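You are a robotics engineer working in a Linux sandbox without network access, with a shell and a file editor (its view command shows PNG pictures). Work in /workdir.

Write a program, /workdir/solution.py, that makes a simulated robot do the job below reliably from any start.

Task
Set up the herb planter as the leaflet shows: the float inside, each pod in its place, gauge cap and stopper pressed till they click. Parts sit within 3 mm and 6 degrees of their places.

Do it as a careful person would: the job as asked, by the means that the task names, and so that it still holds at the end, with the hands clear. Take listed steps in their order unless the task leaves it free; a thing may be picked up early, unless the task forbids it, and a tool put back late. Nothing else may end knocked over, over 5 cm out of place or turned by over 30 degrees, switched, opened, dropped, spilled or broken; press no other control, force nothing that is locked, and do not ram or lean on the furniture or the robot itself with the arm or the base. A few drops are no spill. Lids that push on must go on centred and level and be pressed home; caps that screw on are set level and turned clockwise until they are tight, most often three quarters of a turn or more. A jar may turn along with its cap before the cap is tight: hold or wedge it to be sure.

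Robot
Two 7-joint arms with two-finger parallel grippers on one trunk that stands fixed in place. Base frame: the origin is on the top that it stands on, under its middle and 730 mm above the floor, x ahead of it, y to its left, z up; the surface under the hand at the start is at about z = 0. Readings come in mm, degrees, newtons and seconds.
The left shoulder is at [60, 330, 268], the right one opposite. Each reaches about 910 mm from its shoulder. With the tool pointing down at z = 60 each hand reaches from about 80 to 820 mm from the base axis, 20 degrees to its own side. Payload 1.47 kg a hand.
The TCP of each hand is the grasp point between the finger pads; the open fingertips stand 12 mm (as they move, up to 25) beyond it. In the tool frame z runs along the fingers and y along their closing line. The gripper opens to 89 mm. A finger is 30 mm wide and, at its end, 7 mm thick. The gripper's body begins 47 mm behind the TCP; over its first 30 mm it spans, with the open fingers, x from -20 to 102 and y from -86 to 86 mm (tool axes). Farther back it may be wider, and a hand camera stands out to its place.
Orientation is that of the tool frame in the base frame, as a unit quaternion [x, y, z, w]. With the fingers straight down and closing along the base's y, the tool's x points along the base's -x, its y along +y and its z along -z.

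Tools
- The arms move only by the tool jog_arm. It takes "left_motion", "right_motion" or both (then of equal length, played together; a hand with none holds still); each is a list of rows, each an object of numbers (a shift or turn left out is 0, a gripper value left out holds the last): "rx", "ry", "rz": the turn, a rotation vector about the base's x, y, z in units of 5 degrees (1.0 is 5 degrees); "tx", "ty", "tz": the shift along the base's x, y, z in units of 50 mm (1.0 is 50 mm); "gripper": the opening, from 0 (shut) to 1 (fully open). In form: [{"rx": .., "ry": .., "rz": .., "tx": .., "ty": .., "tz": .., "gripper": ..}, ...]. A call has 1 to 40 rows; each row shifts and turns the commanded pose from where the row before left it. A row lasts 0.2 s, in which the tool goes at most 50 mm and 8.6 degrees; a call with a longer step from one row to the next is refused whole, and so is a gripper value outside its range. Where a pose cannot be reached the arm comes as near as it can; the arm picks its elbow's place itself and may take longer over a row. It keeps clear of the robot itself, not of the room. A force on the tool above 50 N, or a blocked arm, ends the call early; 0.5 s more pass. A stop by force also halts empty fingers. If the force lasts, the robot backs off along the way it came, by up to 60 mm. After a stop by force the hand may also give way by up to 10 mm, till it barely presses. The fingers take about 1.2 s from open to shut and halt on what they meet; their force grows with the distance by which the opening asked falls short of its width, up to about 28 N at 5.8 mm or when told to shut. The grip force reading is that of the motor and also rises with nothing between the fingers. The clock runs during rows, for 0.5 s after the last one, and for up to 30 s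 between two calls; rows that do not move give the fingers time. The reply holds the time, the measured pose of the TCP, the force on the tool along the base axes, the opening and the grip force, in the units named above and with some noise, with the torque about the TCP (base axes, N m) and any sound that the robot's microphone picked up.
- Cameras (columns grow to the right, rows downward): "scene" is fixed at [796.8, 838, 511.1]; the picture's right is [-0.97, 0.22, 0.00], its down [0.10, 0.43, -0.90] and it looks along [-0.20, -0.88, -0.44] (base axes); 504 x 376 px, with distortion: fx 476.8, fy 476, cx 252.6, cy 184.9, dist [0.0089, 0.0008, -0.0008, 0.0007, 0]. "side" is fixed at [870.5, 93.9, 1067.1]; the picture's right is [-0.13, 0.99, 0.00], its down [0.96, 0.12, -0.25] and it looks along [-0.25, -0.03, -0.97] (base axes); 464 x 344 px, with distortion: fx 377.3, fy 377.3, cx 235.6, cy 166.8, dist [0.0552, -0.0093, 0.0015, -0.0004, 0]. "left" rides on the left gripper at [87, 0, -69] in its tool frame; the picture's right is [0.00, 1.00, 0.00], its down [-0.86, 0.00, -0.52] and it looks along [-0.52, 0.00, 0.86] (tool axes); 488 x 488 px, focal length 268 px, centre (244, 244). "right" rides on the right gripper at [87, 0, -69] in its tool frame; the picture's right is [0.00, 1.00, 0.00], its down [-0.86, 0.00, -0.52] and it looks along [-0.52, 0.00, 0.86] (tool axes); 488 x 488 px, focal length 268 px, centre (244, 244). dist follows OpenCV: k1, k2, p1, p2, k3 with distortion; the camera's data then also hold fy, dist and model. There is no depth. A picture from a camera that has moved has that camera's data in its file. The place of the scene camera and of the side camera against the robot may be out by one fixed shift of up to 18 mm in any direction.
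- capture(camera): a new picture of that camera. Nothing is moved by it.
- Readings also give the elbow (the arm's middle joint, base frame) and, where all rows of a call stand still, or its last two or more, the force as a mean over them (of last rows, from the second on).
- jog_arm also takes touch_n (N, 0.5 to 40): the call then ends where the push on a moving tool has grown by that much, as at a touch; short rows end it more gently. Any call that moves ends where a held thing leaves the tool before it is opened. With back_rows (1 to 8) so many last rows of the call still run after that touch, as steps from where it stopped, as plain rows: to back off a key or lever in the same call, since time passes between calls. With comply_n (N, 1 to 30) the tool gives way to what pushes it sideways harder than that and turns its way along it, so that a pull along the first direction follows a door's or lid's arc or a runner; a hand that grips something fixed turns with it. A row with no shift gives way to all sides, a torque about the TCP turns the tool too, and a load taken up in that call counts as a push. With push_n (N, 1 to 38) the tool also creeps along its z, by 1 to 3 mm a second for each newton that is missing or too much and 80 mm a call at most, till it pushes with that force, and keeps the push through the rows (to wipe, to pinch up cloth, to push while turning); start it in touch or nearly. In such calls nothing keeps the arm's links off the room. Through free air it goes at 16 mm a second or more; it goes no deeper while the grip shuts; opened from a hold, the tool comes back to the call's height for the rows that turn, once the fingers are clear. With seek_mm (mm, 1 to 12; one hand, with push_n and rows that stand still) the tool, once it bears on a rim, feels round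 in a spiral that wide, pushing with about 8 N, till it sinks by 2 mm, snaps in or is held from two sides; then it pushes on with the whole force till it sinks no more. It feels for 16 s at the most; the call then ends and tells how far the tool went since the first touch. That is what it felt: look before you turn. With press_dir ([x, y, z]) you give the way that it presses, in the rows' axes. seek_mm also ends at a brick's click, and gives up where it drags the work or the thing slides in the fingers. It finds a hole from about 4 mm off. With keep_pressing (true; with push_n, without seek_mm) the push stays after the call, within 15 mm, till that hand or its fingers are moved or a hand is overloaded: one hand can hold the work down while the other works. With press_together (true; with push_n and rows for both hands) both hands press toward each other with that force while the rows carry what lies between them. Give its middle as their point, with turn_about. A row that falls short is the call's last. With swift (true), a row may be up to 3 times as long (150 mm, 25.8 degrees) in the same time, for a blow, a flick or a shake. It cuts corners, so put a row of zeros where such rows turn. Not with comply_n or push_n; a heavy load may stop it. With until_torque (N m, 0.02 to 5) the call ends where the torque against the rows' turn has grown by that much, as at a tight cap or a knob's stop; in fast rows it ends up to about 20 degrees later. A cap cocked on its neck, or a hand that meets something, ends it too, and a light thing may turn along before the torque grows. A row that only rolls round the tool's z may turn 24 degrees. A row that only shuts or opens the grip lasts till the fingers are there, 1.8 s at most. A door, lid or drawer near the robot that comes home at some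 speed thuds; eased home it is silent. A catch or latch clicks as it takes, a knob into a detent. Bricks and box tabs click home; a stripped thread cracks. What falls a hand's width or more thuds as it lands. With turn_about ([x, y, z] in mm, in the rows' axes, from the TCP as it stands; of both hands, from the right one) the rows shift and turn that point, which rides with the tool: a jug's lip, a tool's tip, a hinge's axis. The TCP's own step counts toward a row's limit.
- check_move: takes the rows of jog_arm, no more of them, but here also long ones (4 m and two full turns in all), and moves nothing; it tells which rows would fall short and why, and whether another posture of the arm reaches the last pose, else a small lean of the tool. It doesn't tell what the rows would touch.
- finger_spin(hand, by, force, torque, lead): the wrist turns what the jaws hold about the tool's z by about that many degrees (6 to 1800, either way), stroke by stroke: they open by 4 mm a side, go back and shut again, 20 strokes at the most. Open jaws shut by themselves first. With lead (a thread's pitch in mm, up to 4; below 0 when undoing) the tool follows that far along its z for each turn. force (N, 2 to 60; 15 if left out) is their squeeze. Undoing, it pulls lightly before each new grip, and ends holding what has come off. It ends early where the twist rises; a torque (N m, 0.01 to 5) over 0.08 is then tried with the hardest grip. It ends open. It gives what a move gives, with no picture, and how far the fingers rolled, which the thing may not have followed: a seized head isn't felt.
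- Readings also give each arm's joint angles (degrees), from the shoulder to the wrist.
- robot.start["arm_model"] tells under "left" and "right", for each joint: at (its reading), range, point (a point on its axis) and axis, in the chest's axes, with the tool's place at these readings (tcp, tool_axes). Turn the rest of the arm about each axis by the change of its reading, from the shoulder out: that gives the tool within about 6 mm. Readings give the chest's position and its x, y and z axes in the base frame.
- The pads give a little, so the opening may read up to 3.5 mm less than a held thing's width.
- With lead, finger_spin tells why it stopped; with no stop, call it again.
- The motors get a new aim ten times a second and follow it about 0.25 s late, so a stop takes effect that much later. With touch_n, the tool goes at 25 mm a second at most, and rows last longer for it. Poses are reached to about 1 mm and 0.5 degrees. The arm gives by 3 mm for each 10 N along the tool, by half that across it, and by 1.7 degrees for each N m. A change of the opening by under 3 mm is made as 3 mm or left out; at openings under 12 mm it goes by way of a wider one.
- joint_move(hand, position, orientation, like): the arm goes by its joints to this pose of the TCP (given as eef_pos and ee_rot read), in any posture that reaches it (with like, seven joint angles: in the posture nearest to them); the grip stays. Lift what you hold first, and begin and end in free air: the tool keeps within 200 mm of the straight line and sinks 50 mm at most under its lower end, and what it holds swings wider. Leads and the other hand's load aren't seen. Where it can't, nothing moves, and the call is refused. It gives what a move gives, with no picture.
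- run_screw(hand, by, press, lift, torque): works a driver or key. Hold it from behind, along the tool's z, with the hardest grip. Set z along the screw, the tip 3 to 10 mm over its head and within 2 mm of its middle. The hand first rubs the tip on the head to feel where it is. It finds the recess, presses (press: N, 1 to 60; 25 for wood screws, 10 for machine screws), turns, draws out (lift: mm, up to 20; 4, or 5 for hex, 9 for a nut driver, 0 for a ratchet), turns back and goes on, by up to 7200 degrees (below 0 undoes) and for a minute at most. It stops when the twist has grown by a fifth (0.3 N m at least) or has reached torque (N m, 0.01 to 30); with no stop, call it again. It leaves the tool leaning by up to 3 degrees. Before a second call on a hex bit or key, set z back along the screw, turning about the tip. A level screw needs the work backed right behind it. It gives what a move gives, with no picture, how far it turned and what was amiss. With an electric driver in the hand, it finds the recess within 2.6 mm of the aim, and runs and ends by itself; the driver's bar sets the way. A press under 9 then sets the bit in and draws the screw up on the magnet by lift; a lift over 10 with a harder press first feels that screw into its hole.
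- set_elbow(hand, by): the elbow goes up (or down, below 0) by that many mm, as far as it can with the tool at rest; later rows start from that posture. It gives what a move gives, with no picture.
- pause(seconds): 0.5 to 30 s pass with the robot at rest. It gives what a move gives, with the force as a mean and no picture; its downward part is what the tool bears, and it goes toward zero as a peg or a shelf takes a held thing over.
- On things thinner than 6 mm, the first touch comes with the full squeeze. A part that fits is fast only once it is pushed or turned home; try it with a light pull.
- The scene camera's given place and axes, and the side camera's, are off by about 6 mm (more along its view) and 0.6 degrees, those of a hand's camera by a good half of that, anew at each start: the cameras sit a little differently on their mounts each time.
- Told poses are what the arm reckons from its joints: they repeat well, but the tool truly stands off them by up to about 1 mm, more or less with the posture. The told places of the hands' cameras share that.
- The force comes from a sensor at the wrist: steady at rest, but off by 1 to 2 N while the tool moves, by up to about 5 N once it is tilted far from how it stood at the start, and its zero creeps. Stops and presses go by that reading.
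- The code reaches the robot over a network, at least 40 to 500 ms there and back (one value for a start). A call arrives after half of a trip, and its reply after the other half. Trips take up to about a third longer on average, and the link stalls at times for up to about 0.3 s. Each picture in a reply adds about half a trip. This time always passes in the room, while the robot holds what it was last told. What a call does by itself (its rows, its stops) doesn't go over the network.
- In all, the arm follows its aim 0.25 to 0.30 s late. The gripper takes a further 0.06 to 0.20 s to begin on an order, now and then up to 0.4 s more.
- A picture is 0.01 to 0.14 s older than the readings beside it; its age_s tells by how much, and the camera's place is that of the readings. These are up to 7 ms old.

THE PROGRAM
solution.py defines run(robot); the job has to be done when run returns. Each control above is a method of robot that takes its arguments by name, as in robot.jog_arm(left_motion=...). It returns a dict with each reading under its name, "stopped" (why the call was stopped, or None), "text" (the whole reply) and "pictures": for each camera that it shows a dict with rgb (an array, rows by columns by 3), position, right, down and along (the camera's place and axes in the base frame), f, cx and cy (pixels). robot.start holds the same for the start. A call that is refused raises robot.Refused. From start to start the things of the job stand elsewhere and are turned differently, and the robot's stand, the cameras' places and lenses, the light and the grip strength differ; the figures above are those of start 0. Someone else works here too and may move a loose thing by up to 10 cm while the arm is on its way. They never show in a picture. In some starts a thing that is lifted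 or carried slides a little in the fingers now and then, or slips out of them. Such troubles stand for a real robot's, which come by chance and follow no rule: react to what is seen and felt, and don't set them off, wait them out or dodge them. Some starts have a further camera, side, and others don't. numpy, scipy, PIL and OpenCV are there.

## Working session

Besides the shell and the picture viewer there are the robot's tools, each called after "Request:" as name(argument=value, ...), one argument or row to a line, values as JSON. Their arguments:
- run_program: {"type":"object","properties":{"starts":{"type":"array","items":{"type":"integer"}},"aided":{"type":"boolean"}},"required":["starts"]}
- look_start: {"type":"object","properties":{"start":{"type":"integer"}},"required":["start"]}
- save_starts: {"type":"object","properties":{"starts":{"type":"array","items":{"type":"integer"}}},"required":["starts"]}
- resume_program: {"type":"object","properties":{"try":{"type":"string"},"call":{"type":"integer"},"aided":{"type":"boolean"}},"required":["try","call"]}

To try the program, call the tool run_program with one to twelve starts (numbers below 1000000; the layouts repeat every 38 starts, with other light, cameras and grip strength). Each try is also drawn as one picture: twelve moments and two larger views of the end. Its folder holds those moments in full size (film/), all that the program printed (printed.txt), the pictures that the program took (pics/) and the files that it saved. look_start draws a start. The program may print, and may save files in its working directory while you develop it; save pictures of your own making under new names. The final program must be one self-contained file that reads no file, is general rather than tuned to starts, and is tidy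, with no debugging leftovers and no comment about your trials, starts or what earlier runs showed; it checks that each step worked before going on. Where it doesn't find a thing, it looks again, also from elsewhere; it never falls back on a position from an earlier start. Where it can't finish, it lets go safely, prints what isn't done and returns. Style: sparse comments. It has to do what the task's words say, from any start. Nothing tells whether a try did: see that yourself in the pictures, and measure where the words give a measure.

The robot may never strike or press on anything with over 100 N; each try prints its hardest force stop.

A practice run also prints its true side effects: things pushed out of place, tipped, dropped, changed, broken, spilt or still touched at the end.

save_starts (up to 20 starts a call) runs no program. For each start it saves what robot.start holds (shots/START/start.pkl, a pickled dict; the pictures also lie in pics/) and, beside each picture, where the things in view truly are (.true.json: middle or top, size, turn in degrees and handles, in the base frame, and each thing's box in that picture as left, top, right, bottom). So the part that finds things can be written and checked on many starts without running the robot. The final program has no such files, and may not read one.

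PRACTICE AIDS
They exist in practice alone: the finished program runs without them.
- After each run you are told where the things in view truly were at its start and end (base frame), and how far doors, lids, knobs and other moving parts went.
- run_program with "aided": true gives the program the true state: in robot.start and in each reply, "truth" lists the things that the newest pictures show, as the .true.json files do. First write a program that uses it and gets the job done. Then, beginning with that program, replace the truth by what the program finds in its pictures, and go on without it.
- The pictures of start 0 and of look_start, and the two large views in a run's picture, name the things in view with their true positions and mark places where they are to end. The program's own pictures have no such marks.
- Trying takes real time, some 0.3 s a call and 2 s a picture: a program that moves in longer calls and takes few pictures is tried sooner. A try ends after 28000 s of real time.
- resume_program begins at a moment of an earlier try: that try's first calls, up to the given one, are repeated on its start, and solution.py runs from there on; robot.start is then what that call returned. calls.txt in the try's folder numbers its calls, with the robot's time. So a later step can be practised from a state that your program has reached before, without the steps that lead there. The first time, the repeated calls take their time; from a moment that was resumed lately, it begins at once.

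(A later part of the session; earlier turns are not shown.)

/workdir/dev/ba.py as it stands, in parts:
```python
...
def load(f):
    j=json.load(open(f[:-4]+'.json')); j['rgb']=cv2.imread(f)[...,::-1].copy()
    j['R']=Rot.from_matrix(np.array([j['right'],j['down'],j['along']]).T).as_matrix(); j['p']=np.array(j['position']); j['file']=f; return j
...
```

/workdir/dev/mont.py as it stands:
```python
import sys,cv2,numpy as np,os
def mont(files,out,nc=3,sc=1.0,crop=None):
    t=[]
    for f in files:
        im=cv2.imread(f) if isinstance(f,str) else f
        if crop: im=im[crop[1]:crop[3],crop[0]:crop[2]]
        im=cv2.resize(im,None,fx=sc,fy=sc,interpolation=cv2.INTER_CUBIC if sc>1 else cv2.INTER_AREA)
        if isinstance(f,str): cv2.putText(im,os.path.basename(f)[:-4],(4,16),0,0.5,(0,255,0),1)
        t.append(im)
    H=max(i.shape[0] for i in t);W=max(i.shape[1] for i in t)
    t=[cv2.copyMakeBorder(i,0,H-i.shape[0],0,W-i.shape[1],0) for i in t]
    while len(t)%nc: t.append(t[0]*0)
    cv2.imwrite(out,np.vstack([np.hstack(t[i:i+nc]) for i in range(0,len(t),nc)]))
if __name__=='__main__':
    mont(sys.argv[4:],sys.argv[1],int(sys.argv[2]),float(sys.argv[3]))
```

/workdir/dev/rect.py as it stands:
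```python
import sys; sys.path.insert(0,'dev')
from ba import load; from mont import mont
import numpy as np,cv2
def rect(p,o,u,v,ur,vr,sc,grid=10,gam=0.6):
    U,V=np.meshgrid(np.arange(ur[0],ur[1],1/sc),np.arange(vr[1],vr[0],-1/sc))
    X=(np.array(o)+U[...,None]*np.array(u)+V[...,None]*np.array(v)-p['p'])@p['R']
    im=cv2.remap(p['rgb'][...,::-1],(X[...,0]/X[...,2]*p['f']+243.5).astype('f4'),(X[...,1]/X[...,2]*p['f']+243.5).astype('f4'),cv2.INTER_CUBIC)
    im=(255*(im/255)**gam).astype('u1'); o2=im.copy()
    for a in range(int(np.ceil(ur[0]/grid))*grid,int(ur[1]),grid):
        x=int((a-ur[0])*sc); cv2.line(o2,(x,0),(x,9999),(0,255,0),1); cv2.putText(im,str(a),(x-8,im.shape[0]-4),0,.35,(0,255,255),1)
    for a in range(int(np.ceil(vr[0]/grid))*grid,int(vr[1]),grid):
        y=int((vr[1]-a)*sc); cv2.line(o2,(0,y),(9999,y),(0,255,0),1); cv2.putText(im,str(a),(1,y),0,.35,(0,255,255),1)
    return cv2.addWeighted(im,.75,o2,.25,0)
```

Request:
run_program(
  starts=[5,8,11,16],
  aided=true,
)

```text
start 5: the program ran to its end; ended at 113 s after 73 calls; force stops 0; side effects: none; picture: runs/007_start5/film.png
truly, at the start (base frame, mm): level float middle [665.0, 29.0, 48.0], turned 25.0 degrees; green planter deck middle [645.0, -190.0, 18.0], turned 90.0 degrees; black net pot middle [527.0, -295.0, 36.0], turned -73.0 degrees; purple basil pod middle [544.0, 386.0, 47.0], turned 86.0 degrees; clear dome middle [634.0, 93.0, 34.0], turned 6.0 degrees; black net pot middle [550.0, -210.0, 36.0], turned 168.0 degrees; yellow mint pod middle [357.0, 169.0, 16.0], turned 119.0 degrees; clear dome middle [536.0, 303.0, 34.0], turned -100.0 degrees; black net pot middle [495.0, -129.0, 36.0], turned 90.0 degrees; orange thyme pod middle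 [604.0, 257.0, 47.0], turned 23.0 degrees; clear dome middle [604.0, 467.0, 34.0], turned -94.0 degrees; gauge cap middle [668.0, 177.0, 21.0], turned -112.0 degrees; blue filler stopper middle [730.0, 120.0, 19.0], turned 102.0 degrees; white planter tank middle [495.0, 75.0, 38.0], turned 90.0 degrees; herb planter leaflet middle [229.0, -22.0, 133.0], turned 103.0 degrees; brown potting mat middle [585.0, 75.0, 12.0], turned 90.0 degrees
truly, at the end (base frame, mm): level float middle [665.0, 29.0, 48.0], turned 25.0 degrees; green planter deck middle [645.0, -190.0, 18.0], turned 90.0 degrees; black net pot middle [527.0, -295.0, 36.0], turned -73.0 degrees; purple basil pod middle [544.0, 386.0, 47.0], turned 86.0 degrees; clear dome middle [634.0, 93.0, 34.0], turned 6.0 degrees; black net pot middle [550.0, -210.0, 36.0], turned 168.0 degrees; yellow mint pod middle [357.0, 169.0, 16.0], turned 119.0 degrees; clear dome middle [536.0, 303.0, 34.0], turned -100.0 degrees; black net pot middle [495.0, -129.0, 36.0], turned 90.0 degrees; orange thyme pod middle [604.0, 257.0, 47.0], turned 23.0 degrees; clear dome middle [604.0, 467.0, 34.0], turned -94.0 degrees; gauge cap middle [668.0, 177.0, 21.0], turned -112.0 degrees; blue filler stopper middle [730.0, 120.0, 19.0], turned 102.0 degrees; white planter tank middle [495.0, 75.0, 38.0], turned 90.0 degrees; brown potting mat middle [585.0, 75.0, 12.0], turned 90.0 degrees; herb planter leaflet middle [229.0, -22.0, 133.0], turned 103.0 degrees
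 left t 74.6 [629.2  95.  163.3] [629.0, 95.2, 163.5] [ 17.  22.   6. 105.  -3.  39. -38.] [15.7, 21.5, 7.4, 104.9, -4.1, 38.6, -37.4] None 1.7s
jm left t 77.8 [357. 169. 146.] [357.0, 169.4, 145.9] [ 31. -19.  -2. 151.  -1.  48.  51.] [30.0, -19.0, -1.6, 150.6, -0.6, 48.5, 50.5] None 1.9s
jm left t 81.1 [357. 169. 146.] [356.6, 168.6, 145.8] [ 27. -19.   2. 151.   1.  48. -41.] [27.0, -19.0, 1.6, 150.7, 0.6, 48.3, -40.4] None 2.0s
jm left t 84.2 [598.9 257.7 176.3] [599.5, 258.2, 175.9] [ 14.   8.  -6. 121.   1.  36.  49.] [10.8, 8.0, -3.4, 121.2, 1.3, 35.8, 49.2] None 2.0s
jm left t 87.4 [598.9 257.7 176.3] [599.4, 257.9, 176.4] [  3.   8.   5. 121.  -1.  36. -39.] [3.7, 7.9, 4.0, 121.2, -0.9, 35.9, -39.4] None 2.1s
jm left t 90.5 [663.  178.3 150.3] [663.2, 179.1, 150.7] [ 21.  24.  -8. 104.   5.  38.  47.] [20.9, 23.8, -7.7, 103.7, 5.4, 37.8, 46.3] None 1.9s
jm left t 93.6 [663.  178.3 150.3] [663.1, 177.7, 150.4] [  9.  24.   6. 104.  -4.  38. -37.] [6.8, 23.9, 8.2, 103.6, -5.6, 37.9, -36.2] None 2.0s
jm left t 96.7 [725.1 121.5 148.3] [725.1, 121.7, 148.2] [23. 39. -8. 81.  7. 46. 46.] [22.8, 38.4, -7.3, 80.9, 6.0, 45.9, 46.5] None 1.9s
jm left t 99.7 [725.1 121.5 148.3] [725.4, 121.4, 148.5] [ 13.  38.   6.  81.  -5.  46. -37.] [11.7, 38.5, 7.7, 80.8, -6.7, 46.0, -36.3] None 2.0s
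left t 101.3 [724.6, 121.0, 219.8] [0.87, -0.476, 0.128, -0.026] F [-0.3, -0.4, 0.4] w 89.0 0.1 [11.7, 35.1, 8.3, 74.5, -6.0, 55.8, -36.8] None [] 0.9s
jm left t 103.9 [400. 430. 300.] [399.6, 430.3, 299.8] [-17. -36.  -2. 142.   4.  61. -20.] [-16.2, -36.4, -2.5, 141.6, 3.9, 60.5, -20.0] None 1.9s
left t 106.5 [500.3, 301.3, 200.0] [1.0, 0.002, 0.001, -0.002] F [0.4, 0.2, 0.3] w 89.0 0.0 [-10.5, -3.8, 14.0, 125.9, 0.8, 57.7, 3.3] None [] 2.1s
left t 108.3 [500.5, 299.3, 199.6] [1.0, 0.002, 0.001, -0.002] F [0.3, 0.3, 0.4] w 89.0 0.0 [-10.3, -3.7, 14.2, 125.8, 0.8, 57.7, 3.6] None [] 1.2s
left t 109.3 [499.8, 299.7, 200.8] [1.0, 0.001, 0.001, -0.002] F [0.1, 0.2, 0.5] w 89.0 0.0 [-10.4, -3.9, 14.1, 125.8, 0.8, 57.8, 3.5] None [] 0.7s
left t 110.4 [499.9, 299.6, 200.6] [1.0, 0.001, 0.001, -0.002] F [0.1, 0.2, 0.5] w 89.0 0.0 [-10.3, -3.8, 14.1, 125.8, 0.8, 57.8, 3.5] None [] 1.0s
left t 111.5 [500.8, 300.3, 199.6] [1.0, 0.001, 0.001, -0.002] F [-0.1, -0.2, 0.4] w 89.0 0.1 [-10.4, -3.6, 14.1, 125.8, 0.8, 57.7, 3.4] None [] 0.7s
left t 112.5 [500.7, 300.2, 199.8] [1.0, 0.001, 0.001, -0.002] F [-0.1, -0.1, 0.4] w 89.0 0.1 [-10.4, -3.6, 14.1, 125.8, 0.8, 57.7, 3.4] None [] 0.8s

start 8: the program ran to its end; ended at 106 s after 81 calls; force stops 0; side effects: none; picture: runs/007_start8/film.png
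truly, at the start (base frame, mm): level float middle [703.0, -90.0, 48.0], turned -95.0 degrees; green planter deck middle [645.0, -290.0, 18.0], turned 90.0 degrees; black net pot middle [491.0, -424.0, 36.0], turned -42.0 degrees; purple basil pod middle [711.0, 102.0, 47.0], turned 75.0 degrees; clear dome middle [582.0, 154.0, 34.0], turned -175.0 degrees; black net pot middle [495.0, -317.0, 36.0], turned 90.0 degrees; yellow mint pod middle [369.0, 372.0, 16.0], turned -94.0 degrees; clear dome middle [605.0, 238.0, 34.0], turned 143.0 degrees; black net pot middle [464.0, -221.0, 36.0], turned 142.0 degrees; orange thyme pod middle [496.0, 154.0, 47.0], turned -45.0 degrees; clear dome middle [686.0, 407.0, 31.0], turned 15.0 degrees; gauge cap middle [740.0, -28.0, 21.0], turned 118.0 degrees; blue filler stopper middle [667.0, 163.0, 19.0], turned 127.0 degrees; herb planter leaflet middle [255.0, -90.0, 133.0], turned 81.0 degrees; white planter tank middle [495.0, -25.0, 38.0], turned 90.0 degrees; brown potting mat middle [585.0, -25.0, 12.0], turned 90.0 degrees
truly, at the end (base frame, mm): level float middle [703.0, -90.0, 48.0], turned -95.0 degrees; green planter deck middle [645.0, -290.0, 18.0], turned 90.0 degrees; black net pot middle [491.0, -424.0, 36.0], turned -42.0 degrees; purple basil pod middle [711.0, 102.0, 47.0], turned 75.0 degrees; clear dome middle [582.0, 154.0, 34.0], turned -175.0 degrees; black net pot middle [495.0, -317.0, 36.0], turned 90.0 degrees; yellow mint pod middle [369.0, 372.0, 16.0], turned -94.0 degrees; clear dome middle [605.0, 238.0, 34.0], turned 143.0 degrees; black net pot middle [464.0, -221.0, 36.0], turned 142.0 degrees; orange thyme pod middle [496.0, 154.0, 47.0], turned -45.0 degrees; clear dome middle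 [686.0, 407.0, 31.0], turned 15.0 degrees; gauge cap middle [740.0, -28.0, 21.0], turned 118.0 degrees; blue filler stopper middle [667.0, 163.0, 19.0], turned 127.0 degrees; white planter tank middle [495.0, -25.0, 38.0], turned 90.0 degrees; brown potting mat middle [585.0, -25.0, 12.0], turned 90.0 degrees; herb planter leaflet middle [255.0, -90.0, 133.0], turned 81.0 degrees
72.5 [511.  -20.7 208. ] [510.6, -21.2, 207.9] [  34.   23.    3.   90.    3.   71. -129.] [33.7, 22.9, 3.2, 89.6, 3.0, 70.6, -129.4] None 1.6s
jm left t 76.8 [706.1 103.7 176.3] [706.2, 103.7, 175.8] [25. 34. -8. 83.  6. 48. 47.] [25.2, 34.3, -7.7, 82.9, 5.6, 48.2, 46.8] None 2.9s
jm left t 79.3 [706.1 103.7 176.3] [705.4, 103.8, 176.5] [ 14.  34.   6.  83.  -5.  48. -37.] [14.1, 34.0, 6.9, 83.2, -5.0, 48.1, -37.2] None 1.6s
jm left t 81.9 [369. 372. 146.] [368.5, 372.1, 145.9] [ -6. -25.  -1. 155.  -1.  50.  51.] [-6.1, -24.8, -1.8, 155.3, -0.7, 49.6, 50.6] None 2.0s
jm left t 84.6 [369. 372. 146.] [368.4, 372.0, 145.6] [ -9. -25.   1. 155.   1.  50. -40.] [-9.2, -24.8, 1.5, 155.3, 0.8, 49.5, -40.6] None 1.7s
jm left t 87.2 [496. 154. 177.] [496.1, 152.9, 177.3] [ 28.   3.  -6. 122.   0.  55.  50.] [20.8, 3.6, 1.4, 121.4, -0.2, 55.3, 50.3] None 1.8s
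jm left t 89.9 [496. 154. 177.] [496.0, 154.5, 176.5] [ 17.   3.   5. 122.  -0.  55. -40.] [17.7, 3.3, 4.3, 121.9, -0.2, 54.7, -40.1] None 2.0s
jm left t 92.4 [680.9 406.4 160.3] [681.3, 406.8, 160.3] [ -0.  24.  -8. 102.   5.  39.  47.] [1.1, 24.0, -9.2, 101.8, 5.8, 39.9, 46.2] None 1.8s
jm left t 95.0 [680.9 406.4 160.3] [681.1, 406.4, 160.0] [-12.  24.   6. 102.  -4.  39. -38.] [-12.3, 23.6, 6.0, 102.3, -4.1, 39.2, -37.1] None 1.9s
left t 96.2 [681.1, 406.0, 220.5] [0.951, -0.28, 0.12, -0.054] F [-0.1, 0.0, -0.1] w 88.8 0.0 [-12.5, 19.7, 6.4, 97.6, -3.3, 47.7, -37.6] None [] 0.9s
jm left t 98.8 [400. 430. 300.] [401.0, 430.1, 299.6] [-17. -36.  -2. 141.   4.  61. -20.] [-18.4, -36.0, -0.7, 141.3, 5.3, 60.6, -21.0] None 1.9s
left t 101.2 [498.6, 300.5, 201.6] [1.0, 0.001, -0.001, -0.003] F [0.1, 0.0, -0.2] w 88.8 0.0 [-13.0, -4.1, 16.6, 125.9, 1.0, 58.1, 3.2] None [] 2.2s
left t 102.8 [499.2, 299.5, 200.0] [1.0, 0.001, -0.001, -0.003] F [-0.3, 0.2, 0.0] w 88.8 0.1 [-12.9, -3.8, 16.7, 125.8, 1.0, 58.0, 3.4] None [] 1.3s
left t 103.6 [499.9, 300.4, 200.8] [1.0, 0.001, -0.001, -0.003] F [-0.2, 0.0, 0.0] w 88.8 0.1 [-12.9, -3.7, 16.6, 125.6, 0.9, 58.1, 3.3] None [] 0.6s
left t 104.4 [499.9, 300.3, 200.8] [1.0, 0.001, -0.001, -0.003] F [-0.2, 0.1, 0.1] w 88.8 0.0 [-12.9, -3.8, 16.6, 125.6, 0.9, 58.1, 3.3] None [] 0.6s
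left t 105.2 [499.8, 300.4, 199.6] [1.0, 0.001, -0.001, -0.003] F [0.0, 0.3, 0.1] w 88.8 0.0 [-12.9, -3.7, 16.6, 125.7, 0.9, 57.9, 3.3] None [] 0.9s
left t 106.0 [499.8, 300.4, 199.7] [1.0, 0.001, -0.001, -0.003] F [-0.2, 0.2, 0.0] w 88.8 0.1 [-12.9, -3.7, 16.6, 125.7, 0.9, 57.9, 3.3] None [] 0.6s

start 11: the program ran to its end; ended at 96 s after 73 calls; force stops 0; side effects: none; picture: runs/007_start11/film.png
truly, at the start (base frame, mm): level float middle [688.0, -299.0, 48.0], turned 87.0 degrees; green planter deck middle [595.0, -340.0, 18.0], turned 90.0 degrees; black net pot middle [482.0, -444.0, 36.0], turned -83.0 degrees; purple basil pod middle [391.0, 226.0, 47.0], turned 144.0 degrees; clear dome middle [545.0, -107.0, 34.0], turned 121.0 degrees; black net pot middle [454.0, -340.0, 36.0], turned 93.0 degrees; yellow mint pod middle [312.0, 158.0, 16.0], turned -62.0 degrees; clear dome middle [557.0, -7.0, 34.0], turned -11.0 degrees; black net pot middle [483.0, -262.0, 36.0], turned 31.0 degrees; orange thyme pod middle [539.0, 70.0, 47.0], turned 5.0 degrees; clear dome middle [660.0, 290.0, 34.0], turned 166.0 degrees; gauge cap middle [611.0, 66.0, 21.0], turned -141.0 degrees; blue filler stopper middle [652.0, -56.0, 19.0], turned -177.0 degrees; herb planter leaflet middle [229.0, -158.0, 133.0], turned 91.0 degrees; white planter tank middle [445.0, -75.0, 38.0], turned 90.0 degrees; brown potting mat middle [535.0, -75.0, 12.0], turned 90.0 degrees
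truly, at the end (base frame, mm): level float middle [688.0, -299.0, 48.0], turned 87.0 degrees; green planter deck middle [595.0, -340.0, 18.0], turned 90.0 degrees; black net pot middle [482.0, -444.0, 36.0], turned -83.0 degrees; purple basil pod middle [391.0, 226.0, 47.0], turned 144.0 degrees; clear dome middle [545.0, -107.0, 34.0], turned 121.0 degrees; black net pot middle [454.0, -340.0, 36.0], turned 93.0 degrees; yellow mint pod middle [312.0, 158.0, 16.0], turned -62.0 degrees; clear dome middle [557.0, -7.0, 34.0], turned -11.0 degrees; black net pot middle [483.0, -262.0, 36.0], turned 31.0 degrees; orange thyme pod middle [539.0, 70.0, 47.0], turned 5.0 degrees; clear dome middle [660.0, 290.0, 34.0], turned 166.0 degrees; gauge cap middle [611.0, 66.0, 21.0], turned -141.0 degrees; blue filler stopper middle [652.0, -56.0, 19.0], turned -177.0 degrees; herb planter leaflet middle [229.0, -158.0, 133.0], turned 91.0 degrees; brown potting mat middle [535.0, -75.0, 12.0], turned 90.0 degrees; white planter tank middle [445.0, -75.0, 38.0], turned 90.0 degrees
eft t 63.6 [391. 226. 177.] [390.9, 225.7, 176.6] [ 16. -20.   2. 146.   1.  54. -41.] [15.9, -20.2, 1.5, 146.0, 0.7, 54.3, -40.7] None 1.8s
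jm left t 66.3 [312. 158. 146.] [312.2, 157.8, 145.5] [ 35. -26.  -1. 156.  -1.  50.  51.] [35.6, -26.2, -1.2, 156.4, -1.0, 49.9, 50.8] None 2.1s
jm left t 69.1 [312. 158. 146.] [312.3, 157.9, 146.1] [ 33. -26.   1. 156.   1.  50. -40.] [33.5, -26.4, 0.8, 156.5, 0.5, 49.8, -40.3] None 1.9s
jm left t 71.8 [539.  70. 177.] [539.5, 70.2, 177.5] [ 35.  17.  -7. 104.   2.  59.  48.] [32.5, 17.1, -4.5, 103.7, 1.5, 59.4, 49.2] None 2.0s
jm left t 74.5 [539.  70. 177.] [539.0, 69.9, 177.2] [ 23.  17.   6. 104.  -2.  59. -39.] [22.3, 16.9, 7.0, 104.1, -2.6, 59.0, -38.1] None 1.7s
jm left t 77.2 [654.8 290.3 163.3] [654.8, 290.7, 163.2] [ 11.  18.  -7. 110.   4.  37.  48.] [10.5, 18.3, -7.3, 109.4, 3.8, 37.8, 47.5] None 1.8s
jm left t 79.8 [654.8 290.3 163.3] [654.7, 290.0, 163.3] [ -2.  18.   6. 110.  -3.  37. -38.] [-2.2, 18.0, 6.5, 109.9, -3.3, 37.0, -37.7] None 1.9s
jm left t 82.5 [606.3  68.2 150.3] [606.8, 68.3, 150.3] [ 33.  21.  -8. 108.   4.  36.  47.] [32.1, 21.0, -7.0, 108.0, 3.8, 36.2, 47.7] None 1.8s
jm left t 85.1 [606.3  68.2 150.3] [606.0, 68.3, 150.4] [ 20.  21.   6. 108.  -4.  36. -38.] [19.6, 20.8, 6.4, 108.1, -3.5, 36.3, -37.9] None 1.7s
left t 86.3 [605.7, 67.8, 219.5] [0.833, -0.538, 0.129, -0.015] F [0.3, 0.4, -0.2] w 88.7 0.0 [19.2, 16.0, 7.1, 102.8, -2.5, 46.3, -38.4] None [] 1.0s
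jm left t 88.3 [400. 430. 300.] [399.7, 429.9, 299.6] [-17. -36.  -2. 141.   4.  61. -20.] [-16.3, -36.4, -2.4, 141.7, 3.9, 60.4, -19.7] None 1.7s
left t 90.8 [500.1, 301.1, 201.4] [1.0, -0.002, -0.001, -0.001] F [0.0, 0.0, 0.0] w 88.7 0.0 [-10.4, -3.8, 14.0, 125.6, 1.0, 58.1, 2.8] None [] 2.1s
left t 92.4 [500.8, 299.3, 200.1] [1.0, -0.003, -0.001, -0.001] F [0.1, 0.3, -0.1] w 88.7 0.1 [-10.3, -3.5, 14.1, 125.6, 0.9, 57.9, 3.0] None [] 1.4s
left t 93.2 [500.0, 300.6, 199.9] [1.0, -0.002, -0.001, -0.001] F [0.3, 0.2, 0.2] w 88.7 0.0 [-10.4, -3.7, 14.0, 125.7, 0.9, 57.9, 2.8] None [] 0.6s
left t 94.1 [500.0, 300.5, 199.8] [1.0, -0.003, -0.001, -0.001] F [0.2, 0.2, 0.0] w 88.7 0.0 [-10.4, -3.7, 14.0, 125.7, 0.9, 57.9, 2.8] None [] 0.6s
left t 94.9 [499.8, 299.8, 201.0] [1.0, -0.003, -0.001, -0.001] F [0.1, 0.3, 0.1] w 88.7 0.1 [-10.3, -3.8, 14.0, 125.7, 1.0, 58.1, 2.9] None [] 0.6s
left t 95.8 [499.9, 299.9, 200.8] [1.0, -0.003, -0.001, -0.001] F [0.1, 0.4, 0.1] w 88.7 0.1 [-10.3, -3.8, 14.0, 125.7, 1.0, 58.1, 2.9] None [] 0.6s

start 16: the program ran to its end; ended at 114 s after 81 calls; force stops 0; side effects: none; picture: runs/007_start16/film.png
truly, at the start (base frame, mm): level float middle [709.0, 85.0, 48.0], turned -34.0 degrees; green planter deck middle [634.0, -190.0, 18.0], turned -81.0 degrees; black net pot middle [495.0, -305.0, 36.0], turned 90.0 degrees; purple basil pod middle [607.0, 371.0, 47.0], turned -65.0 degrees; clear dome middle [593.0, 97.0, 34.0], turned 154.0 degrees; black net pot middle [486.0, -229.0, 36.0], turned -14.0 degrees; yellow mint pod middle [357.0, 303.0, 39.0], turned -147.0 degrees; clear dome middle [600.0, 286.0, 34.0], turned -111.0 degrees; black net pot middle [495.0, -129.0, 36.0], turned 90.0 degrees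; orange thyme pod middle [504.0, 264.0, 47.0], turned 136.0 degrees; clear dome middle [760.0, 187.0, 32.0], turned -178.0 degrees; gauge cap middle [712.0, 349.0, 21.0], turned -78.0 degrees; blue filler stopper middle [651.0, -18.0, 19.0], turned 81.0 degrees; white planter tank middle [495.0, 75.0, 38.0], turned 90.0 degrees; brown potting mat middle [585.0, 75.0, 12.0], turned 90.0 degrees; herb planter leaflet middle [227.0, 15.0, 133.0], turned 75.0 degrees
truly, at the end (base frame, mm): level float middle [709.0, 85.0, 48.0], turned -34.0 degrees; green planter deck middle [634.0, -190.0, 18.0], turned -81.0 degrees; black net pot middle [495.0, -305.0, 36.0], turned 90.0 degrees; purple basil pod middle [607.0, 371.0, 47.0], turned -65.0 degrees; clear dome middle [593.0, 97.0, 34.0], turned 154.0 degrees; black net pot middle [486.0, -229.0, 36.0], turned -14.0 degrees; yellow mint pod middle [357.0, 303.0, 39.0], turned -147.0 degrees; clear dome middle [600.0, 286.0, 34.0], turned -111.0 degrees; black net pot middle [495.0, -129.0, 36.0], turned 90.0 degrees; orange thyme pod middle [504.0, 264.0, 47.0], turned 136.0 degrees; clear dome middle [760.0, 187.0, 32.0], turned -178.0 degrees; gauge cap middle [712.0, 349.0, 21.0], turned -78.0 degrees; blue filler stopper middle [651.0, -18.0, 19.0], turned 81.0 degrees; white planter tank middle [495.0, 75.0, 38.0], turned 90.0 degrees; brown potting mat middle [585.0, 75.0, 12.0], turned 90.0 degrees; herb planter leaflet middle [227.0, 15.0, 133.0], turned 75.0 degrees
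 1.8, 36.0, 49.0] None 3.1s
jm left t 80.3 [601.8 370.6 176.3] [601.6, 371.4, 176.1] [ -9.   8.   5. 121.  -1.  36. -39.] [-3.0, 7.7, -1.4, 121.5, 0.4, 35.7, -40.7] None 1.8s
jm left t 83.1 [357. 303. 169.] [357.0, 302.7, 169.3] [  5. -30.  -0. 155.  -0.  55.  50.] [4.3, -30.5, 1.0, 155.1, 0.4, 55.3, 49.8] None 1.9s
jm left t 86.0 [357. 303. 169.] [357.1, 302.3, 169.1] [  5. -30.   0. 155.   0.  55. -40.] [5.6, -30.6, -0.2, 155.3, -0.3, 55.2, -39.8] None 1.7s
jm left t 88.8 [600. 286. 164.] [600.0, 285.8, 163.3] [ 11.  17.  -7. 106.   3.  57.  48.] [8.7, 17.3, -4.5, 105.7, 1.6, 57.2, 48.7] None 1.8s
jm left t 91.8 [600. 286. 164.] [599.8, 286.3, 163.4] [ -1.  17.   6. 106.  -2.  57. -39.] [-1.3, 17.2, 6.5, 106.1, -2.2, 56.8, -38.5] None 2.0s
jm left t 94.5 [754.9 188.  161.3] [755.1, 188.0, 160.9] [17. 41. -8. 75.  7. 50. 46.] [17.1, 40.6, -8.1, 75.2, 6.9, 49.6, 46.5] None 2.0s
jm left t 97.3 [754.9 188.  161.3] [755.3, 188.1, 161.4] [  7.  40.   6.  75.  -5.  50. -37.] [6.6, 40.4, 7.0, 75.3, -5.9, 49.3, -37.0] None 1.9s
jm left t 100.0 [706.8 348.8 150.3] [707.0, 348.7, 150.5] [ 5. 28. -8. 97.  6. 40. 46.] [5.2, 28.4, -8.0, 96.7, 6.0, 40.1, 46.2] None 1.7s
jm left t 102.8 [706.8 348.8 150.3] [706.9, 348.4, 150.0] [ -7.  28.   6.  97.  -5.  40. -37.] [-8.9, 28.4, 8.5, 97.0, -6.1, 39.8, -36.2] None 2.1s
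left t 104.3 [706.8, 348.9, 219.9] [0.937, -0.324, 0.124, -0.046] F [0.2, 0.1, 0.2] w 88.7 0.1 [-9.2, 24.1, 9.0, 91.5, -4.9, 49.6, -36.9] None [] 1.0s
jm left t 106.5 [400. 430. 300.] [399.6, 430.2, 300.0] [-17. -36.  -2. 142.   4.  61. -20.] [-16.6, -36.2, -2.1, 141.4, 4.0, 60.7, -19.8] None 1.7s
left t 109.0 [499.9, 301.3, 200.7] [1.0, -0.002, 0.0, 0.002] F [0.2, -0.1, 0.3] w 88.7 0.2 [-10.7, -3.8, 14.1, 125.8, 1.3, 58.0, 2.5] None [] 1.9s
left t 110.7 [500.2, 299.5, 199.5] [1.0, -0.003, 0.0, 0.002] F [0.0, 0.2, 0.2] w 88.7 0.1 [-10.6, -3.6, 14.2, 125.8, 1.2, 57.8, 2.7] None [] 1.5s
left t 111.6 [500.7, 300.6, 200.6] [1.0, -0.002, 0.0, 0.002] F [0.2, 0.2, 0.3] w 88.7 0.1 [-10.7, -3.6, 14.2, 125.6, 1.2, 58.0, 2.6] None [] 0.7s
left t 112.4 [500.7, 300.5, 200.5] [1.0, -0.002, 0.0, 0.002] F [0.2, 0.3, 0.3] w 88.7 0.1 [-10.7, -3.6, 14.2, 125.6, 1.2, 57.9, 2.6] None [] 0.6s
left t 113.3 [500.1, 299.7, 200.6] [1.0, -0.003, 0.0, 0.002] F [0.1, 0.2, 0.4] w 88.7 0.0 [-10.6, -3.7, 14.2, 125.7, 1.3, 57.9, 2.7] None [] 0.6s
left t 114.2 [500.1, 299.8, 200.6] [1.0, -0.002, 0.0, 0.002] F [0.3, 0.1, 0.3] w 88.7 0.0 [-10.6, -3.7, 14.2, 125.7, 1.3, 57.9, 2.7] None [] 0.5s
```

```bash
cd /workdir; ls runs; tail -n 6 runs/*_start16/printed.txt | cut -c1-100; grep -h -E "no posture|refused" runs/*/printed.txt | head
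```

```text
003_start5
004_start0
005_start0
006_start18
007_start11
007_start16
007_start5
007_start8
left t 109.0 [499.9, 301.3, 200.7] [1.0, -0.002, 0.0, 0.002] F [0.2, -0.1, 0.3] w 88.7 0.2 [-10.7, -
left t 110.7 [500.2, 299.5, 199.5] [1.0, -0.003, 0.0, 0.002] F [0.0, 0.2, 0.2] w 88.7 0.1 [-10.6, -3
left t 111.6 [500.7, 300.6, 200.6] [1.0, -0.002, 0.0, 0.002] F [0.2, 0.2, 0.3] w 88.7 0.1 [-10.7, -3
left t 112.4 [500.7, 300.5, 200.5] [1.0, -0.002, 0.0, 0.002] F [0.2, 0.3, 0.3] w 88.7 0.1 [-10.7, -3
left t 113.3 [500.1, 299.7, 200.6] [1.0, -0.003, 0.0, 0.002] F [0.1, 0.2, 0.4] w 88.7 0.0 [-10.6, -3
left t 114.2 [500.1, 299.8, 200.6] [1.0, -0.002, 0.0, 0.002] F [0.3, 0.1, 0.3] w 88.7 0.0 [-10.6, -3
no posture [623.33462247 -25.         251.04682707]
no posture [689.      13.7375 222.9755]
```

```bash
cd /workdir; mkdir -p src
cat > tmp/col.py <<'E'
import pickle,json,glob,numpy as np,cv2
np.set_printoptions(precision=2,suppress=True,linewidth=170)
T=pickle.load(open('tmp/T.pkl','rb'))
rows={}
for s in range(38):
    st=pickle.load(open(f'shots/{s}/start.pkl','rb'))
    for h in('left','right'):
        p=st['pictures'][h]; R=np.array([p['right'],p['down'],p['along']]).T; im=cv2.GaussianBlur(p['rgb'].astype('f4'),(0,0),1)
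        def at(X):
            x=(np.atleast_2d(X)-p['position'])@R; uv=(x[:,:2]/x[:,2:]*p['f']+243.5).round().astype(int)
            ok=(uv>3).all(1)&(uv[:,0]<484)&((uv[:,1]<288)|((abs(uv[:,0]-244)<90)&(uv[:,1]<430)))
            return np.median(im[uv[ok,1],uv[ok,0]],0) if ok.sum()>len(ok)*.2 else None
        g=lambda n:[np.array(t['centre']) for t in T[s] if n in t['name']]
        rs=np.random.RandomState(0); box=lambda c,a,b,z:np.c_[c[0]+rs.uniform(-a,a,400),c[1]+rs.uniform(-b,b,400),np.full(400,z)]
        mat=at(box(g('mat')[0],150,400,8))
        if mat is None: continue
        o={'mat':mat,'tank':at(box(g('tank')[0],30,110,40)),'deck':at(box(g('deck')[0],45,120,18)),'wood':at(box(g('mat')[0]+[-195,0,0],20,400,0))}
        for n,z,r in(('purple',60,8),('orange',60,8),('yellow',60,8),('stopper',26,5),('float',24,5),('dome',30,10),('net pot',45,12)):
            o[n]=at(box(g(n)[0],r,r,z))
        for n,c in o.items():
            if c is None: continue
            l=np.log(c+4); m=np.log(mat+4)
            v=np.array([l[0]-l[1],l[2]-l[1],l.mean()]); vm=np.array([m[0]-m[1],m[2]-m[1],m.mean()])
            rows.setdefault(n,[]).append(np.r_[v,v-vm])
for n,r in rows.items():
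    r=np.array(r); print('%-8s'%n,len(r),'med',np.median(r,0),'p5',np.percentile(r,5,0),'p95',np.percentile(r,95,0))
E
python3 tmp/col.py; python3 -c "
import sys,pickle; sys.path.insert(0,'dev')
from mont import mont
d=pickle.load(open('runs/007_start16/data.pkl','rb'))
mont([p['rgb'][...,::-1].copy() for p in d['pics'] if p['tag']!='close'],'tmp/a.png',5,.75)"
```

```text
mat      75 med [ 0.18 -0.2   4.78  0.    0.    0.  ] p5 [ 0.1  -0.24  4.59  0.    0.    0.  ] p95 [ 0.23 -0.12  4.94  0.    0.    0.  ]
tank     70 med [ 0.02 -0.04  5.36 -0.15  0.16  0.57] p5 [-0.02 -0.09  5.01 -0.19  0.13  0.23] p95 [ 0.07  0.01  5.49 -0.1   0.19  0.7 ]
wood     75 med [ 0.21 -0.31  4.99  0.04 -0.12  0.19] p5 [ 0.13 -0.39  4.76 -0.02 -0.18  0.05] p95 [ 0.29 -0.22  5.18  0.08 -0.05  0.36]
yellow   45 med [ 0.01 -0.71  4.9  -0.2  -0.51  0.14] p5 [-0.18 -1.01  4.06 -0.37 -0.81 -0.64] p95 [ 0.27 -0.29  5.11  0.09 -0.12  0.29]
stopper  43 med [-0.35  0.18  5.08 -0.53  0.38  0.34] p5 [-0.56  0.09  4.85 -0.68  0.26  0.13] p95 [-0.18  0.24  5.37 -0.31  0.43  0.49]
deck     36 med [-0.27 -0.38  5.02 -0.44 -0.18  0.22] p5 [-0.32 -0.44  4.79 -0.49 -0.22  0.15] p95 [-0.22 -0.25  5.16 -0.38 -0.12  0.28]
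dome     63 med [ 0.07 -0.11  4.7  -0.1   0.09 -0.08] p5 [ 0.02 -0.17  4.54 -0.13  0.06 -0.21] p95 [ 0.13 -0.03  4.96 -0.06  0.11  0.09]
net pot  27 med [ 0.1  -0.09  3.33 -0.07  0.11 -1.39] p5 [ 0.03 -0.19  2.99 -0.12  0.04 -1.77] p95 [ 0.23 -0.02  3.77  0.01  0.15 -1.18]
purple   42 med [ 0.46  0.52  4.51  0.26  0.71 -0.24] p5 [ 0.17  0.16  3.95  0.02  0.34 -0.76] p95 [0.69 0.72 4.91 0.56 0.95 0.12]
orange   61 med [ 0.49 -0.6   4.74  0.31 -0.41 -0.  ] p5 [ 0.37 -0.74  4.33  0.18 -0.6  -0.42] p95 [ 0.69 -0.52  4.99  0.54 -0.34  0.1 ]
float    38 med [ 0.08 -0.2   4.97 -0.08  0.    0.25] p5 [ 0.01 -0.41  4.07 -0.16 -0.23 -0.7 ] p95 [ 0.23 -0.09  5.45  0.05  0.11  0.69]
```

View /workdir/tmp/a.png

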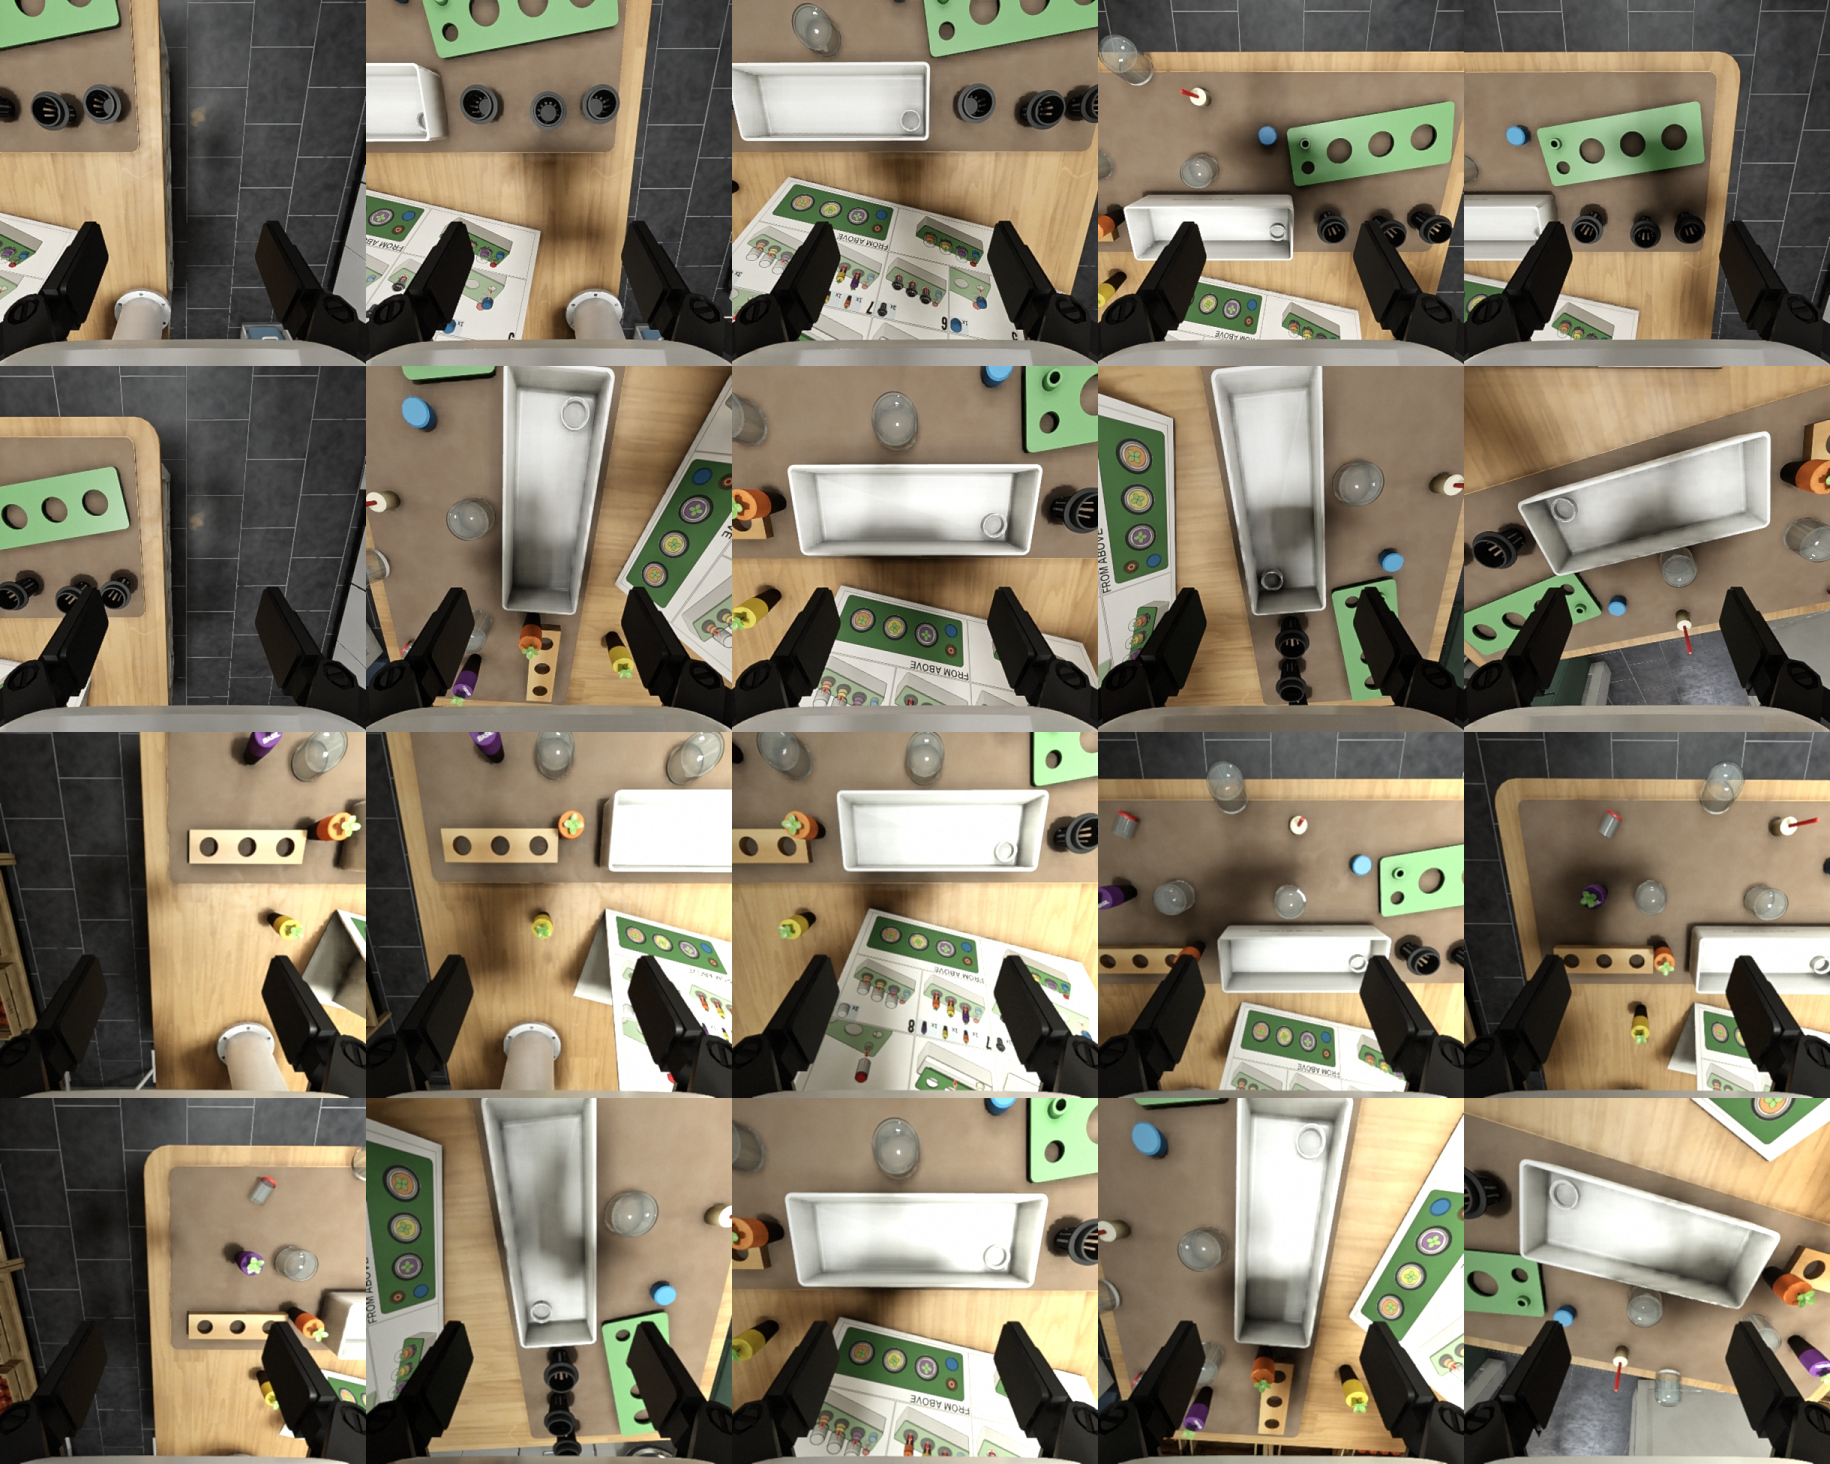

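```bash
cd /workdir; cat > tmp/col2.py <<'E'
import pickle,numpy as np,cv2
np.set_printoptions(precision=2,suppress=True,linewidth=190)
for s in (5,8,11,16):
  d=pickle.load(open(f'runs/007_start{s}/data.pkl','rb'))
  c=[t['centre'] for t in d['truth'] if 'mat' in t['name']][0]
  for h in('left','right'):
    o=[]
    for p in d['pics']:
        if p['hand']!=h: continue
        R=np.array([p['right'],p['down'],p['along']]).T; im=cv2.GaussianBlur(p['rgb'].astype('f4'),(0,0),1)
        rs=np.random.RandomState(0);X=np.c_[c[0]+rs.uniform(-160,160,9000),c[1]+rs.uniform(-410,410,9000),np.full(9000,8)]
        x=(X-p['position'])@R; uv=(x[:,:2]/x[:,2:]*p['f']+243.5).round().astype(int)
        ok=(uv>3).all(1)&(uv[:,0]<484)&(uv[:,1]<288)&(x[:,2]>0)
        l=np.log(im[uv[ok,1],uv[ok,0]]+4); v=np.c_[l[:,0]-l[:,1],l[:,2]-l[:,1],l.mean(1)]
        v=v[np.hypot(v[:,0]-.18,v[:,1]+.2)<.13]; o.append(np.median(v,0))
    o=np.array(o); print(s,h,np.median(o,0),o.std(0),o.min(0),o.max(0))
E
python3 tmp/col2.py
python3 -c "
import sys,pickle; sys.path.insert(0,'dev')
from rect import *
t=[]
for s,k in ((16,(3,)),(16,(10,11)),(16,(12,))):
  d=pickle.load(open(f'runs/007_start{s}/data.pkl','rb'))
  P=[p for p in d['pics'] if p['tag']!='close']
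  for i in k:
    p=P[i]; p['R']=np.array([p['right'],p['down'],p['along']]).T; p['p']=p['position']
    if i==3: continue
    if i<12: t.append(rect(p,[585,75,24],[0,1,0],[1,0,0],(170,430),(-170,-50),3,gam=1))
p=load('runs/005_start0/pics/007_right.png');q=load('runs/005_start0/pics/010_right.png')
from scipy.optimize import least_squares
# leaflet corners by back-projection on the table plane
for pp,uv in ((p,(619/1.7,89/1.7)),(q,((1009-830)/1.7,92/1.7))):
    dd=pp['R']@[(uv[0]-244)/268.3,(uv[1]-244)/268.3,1]; print(pp['p']-dd*(pp['p'][2]-2)/dd[2])
mont(t,'tmp/a.png',2)
"
```

```text
5 left [ 0.2  -0.16  4.53] [0.01 0.01 0.13] [ 0.19 -0.18  4.07] [ 0.24 -0.15  4.67]
5 right [ 0.21 -0.16  4.53] [0.   0.   0.09] [ 0.21 -0.17  4.43] [ 0.22 -0.16  4.69]
8 left [ 0.17 -0.22  4.69] [0.   0.01 0.09] [ 0.17 -0.23  4.4 ] [ 0.19 -0.2   4.77]
8 right [ 0.18 -0.23  4.68] [0.01 0.01 0.11] [ 0.17 -0.25  4.38] [ 0.19 -0.22  4.76]
11 left [ 0.22 -0.21  4.77] [0.   0.01 0.07] [ 0.21 -0.22  4.55] [ 0.23 -0.2   4.85]
11 right [ 0.2  -0.21  4.53] [0.   0.01 0.05] [ 0.19 -0.21  4.48] [ 0.21 -0.2   4.68]
16 left [ 0.14 -0.2   4.84] [0.02 0.02 0.25] [ 0.13 -0.26  4.07] [ 0.19 -0.19  5.11]
16 right [ 0.15 -0.19  4.8 ] [0.   0.   0.08] [ 0.14 -0.2   4.61] [ 0.16 -0.19  4.92]
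[ 363.23 -206.9     2.  ]
[250.14 200.06   2.  ]
```

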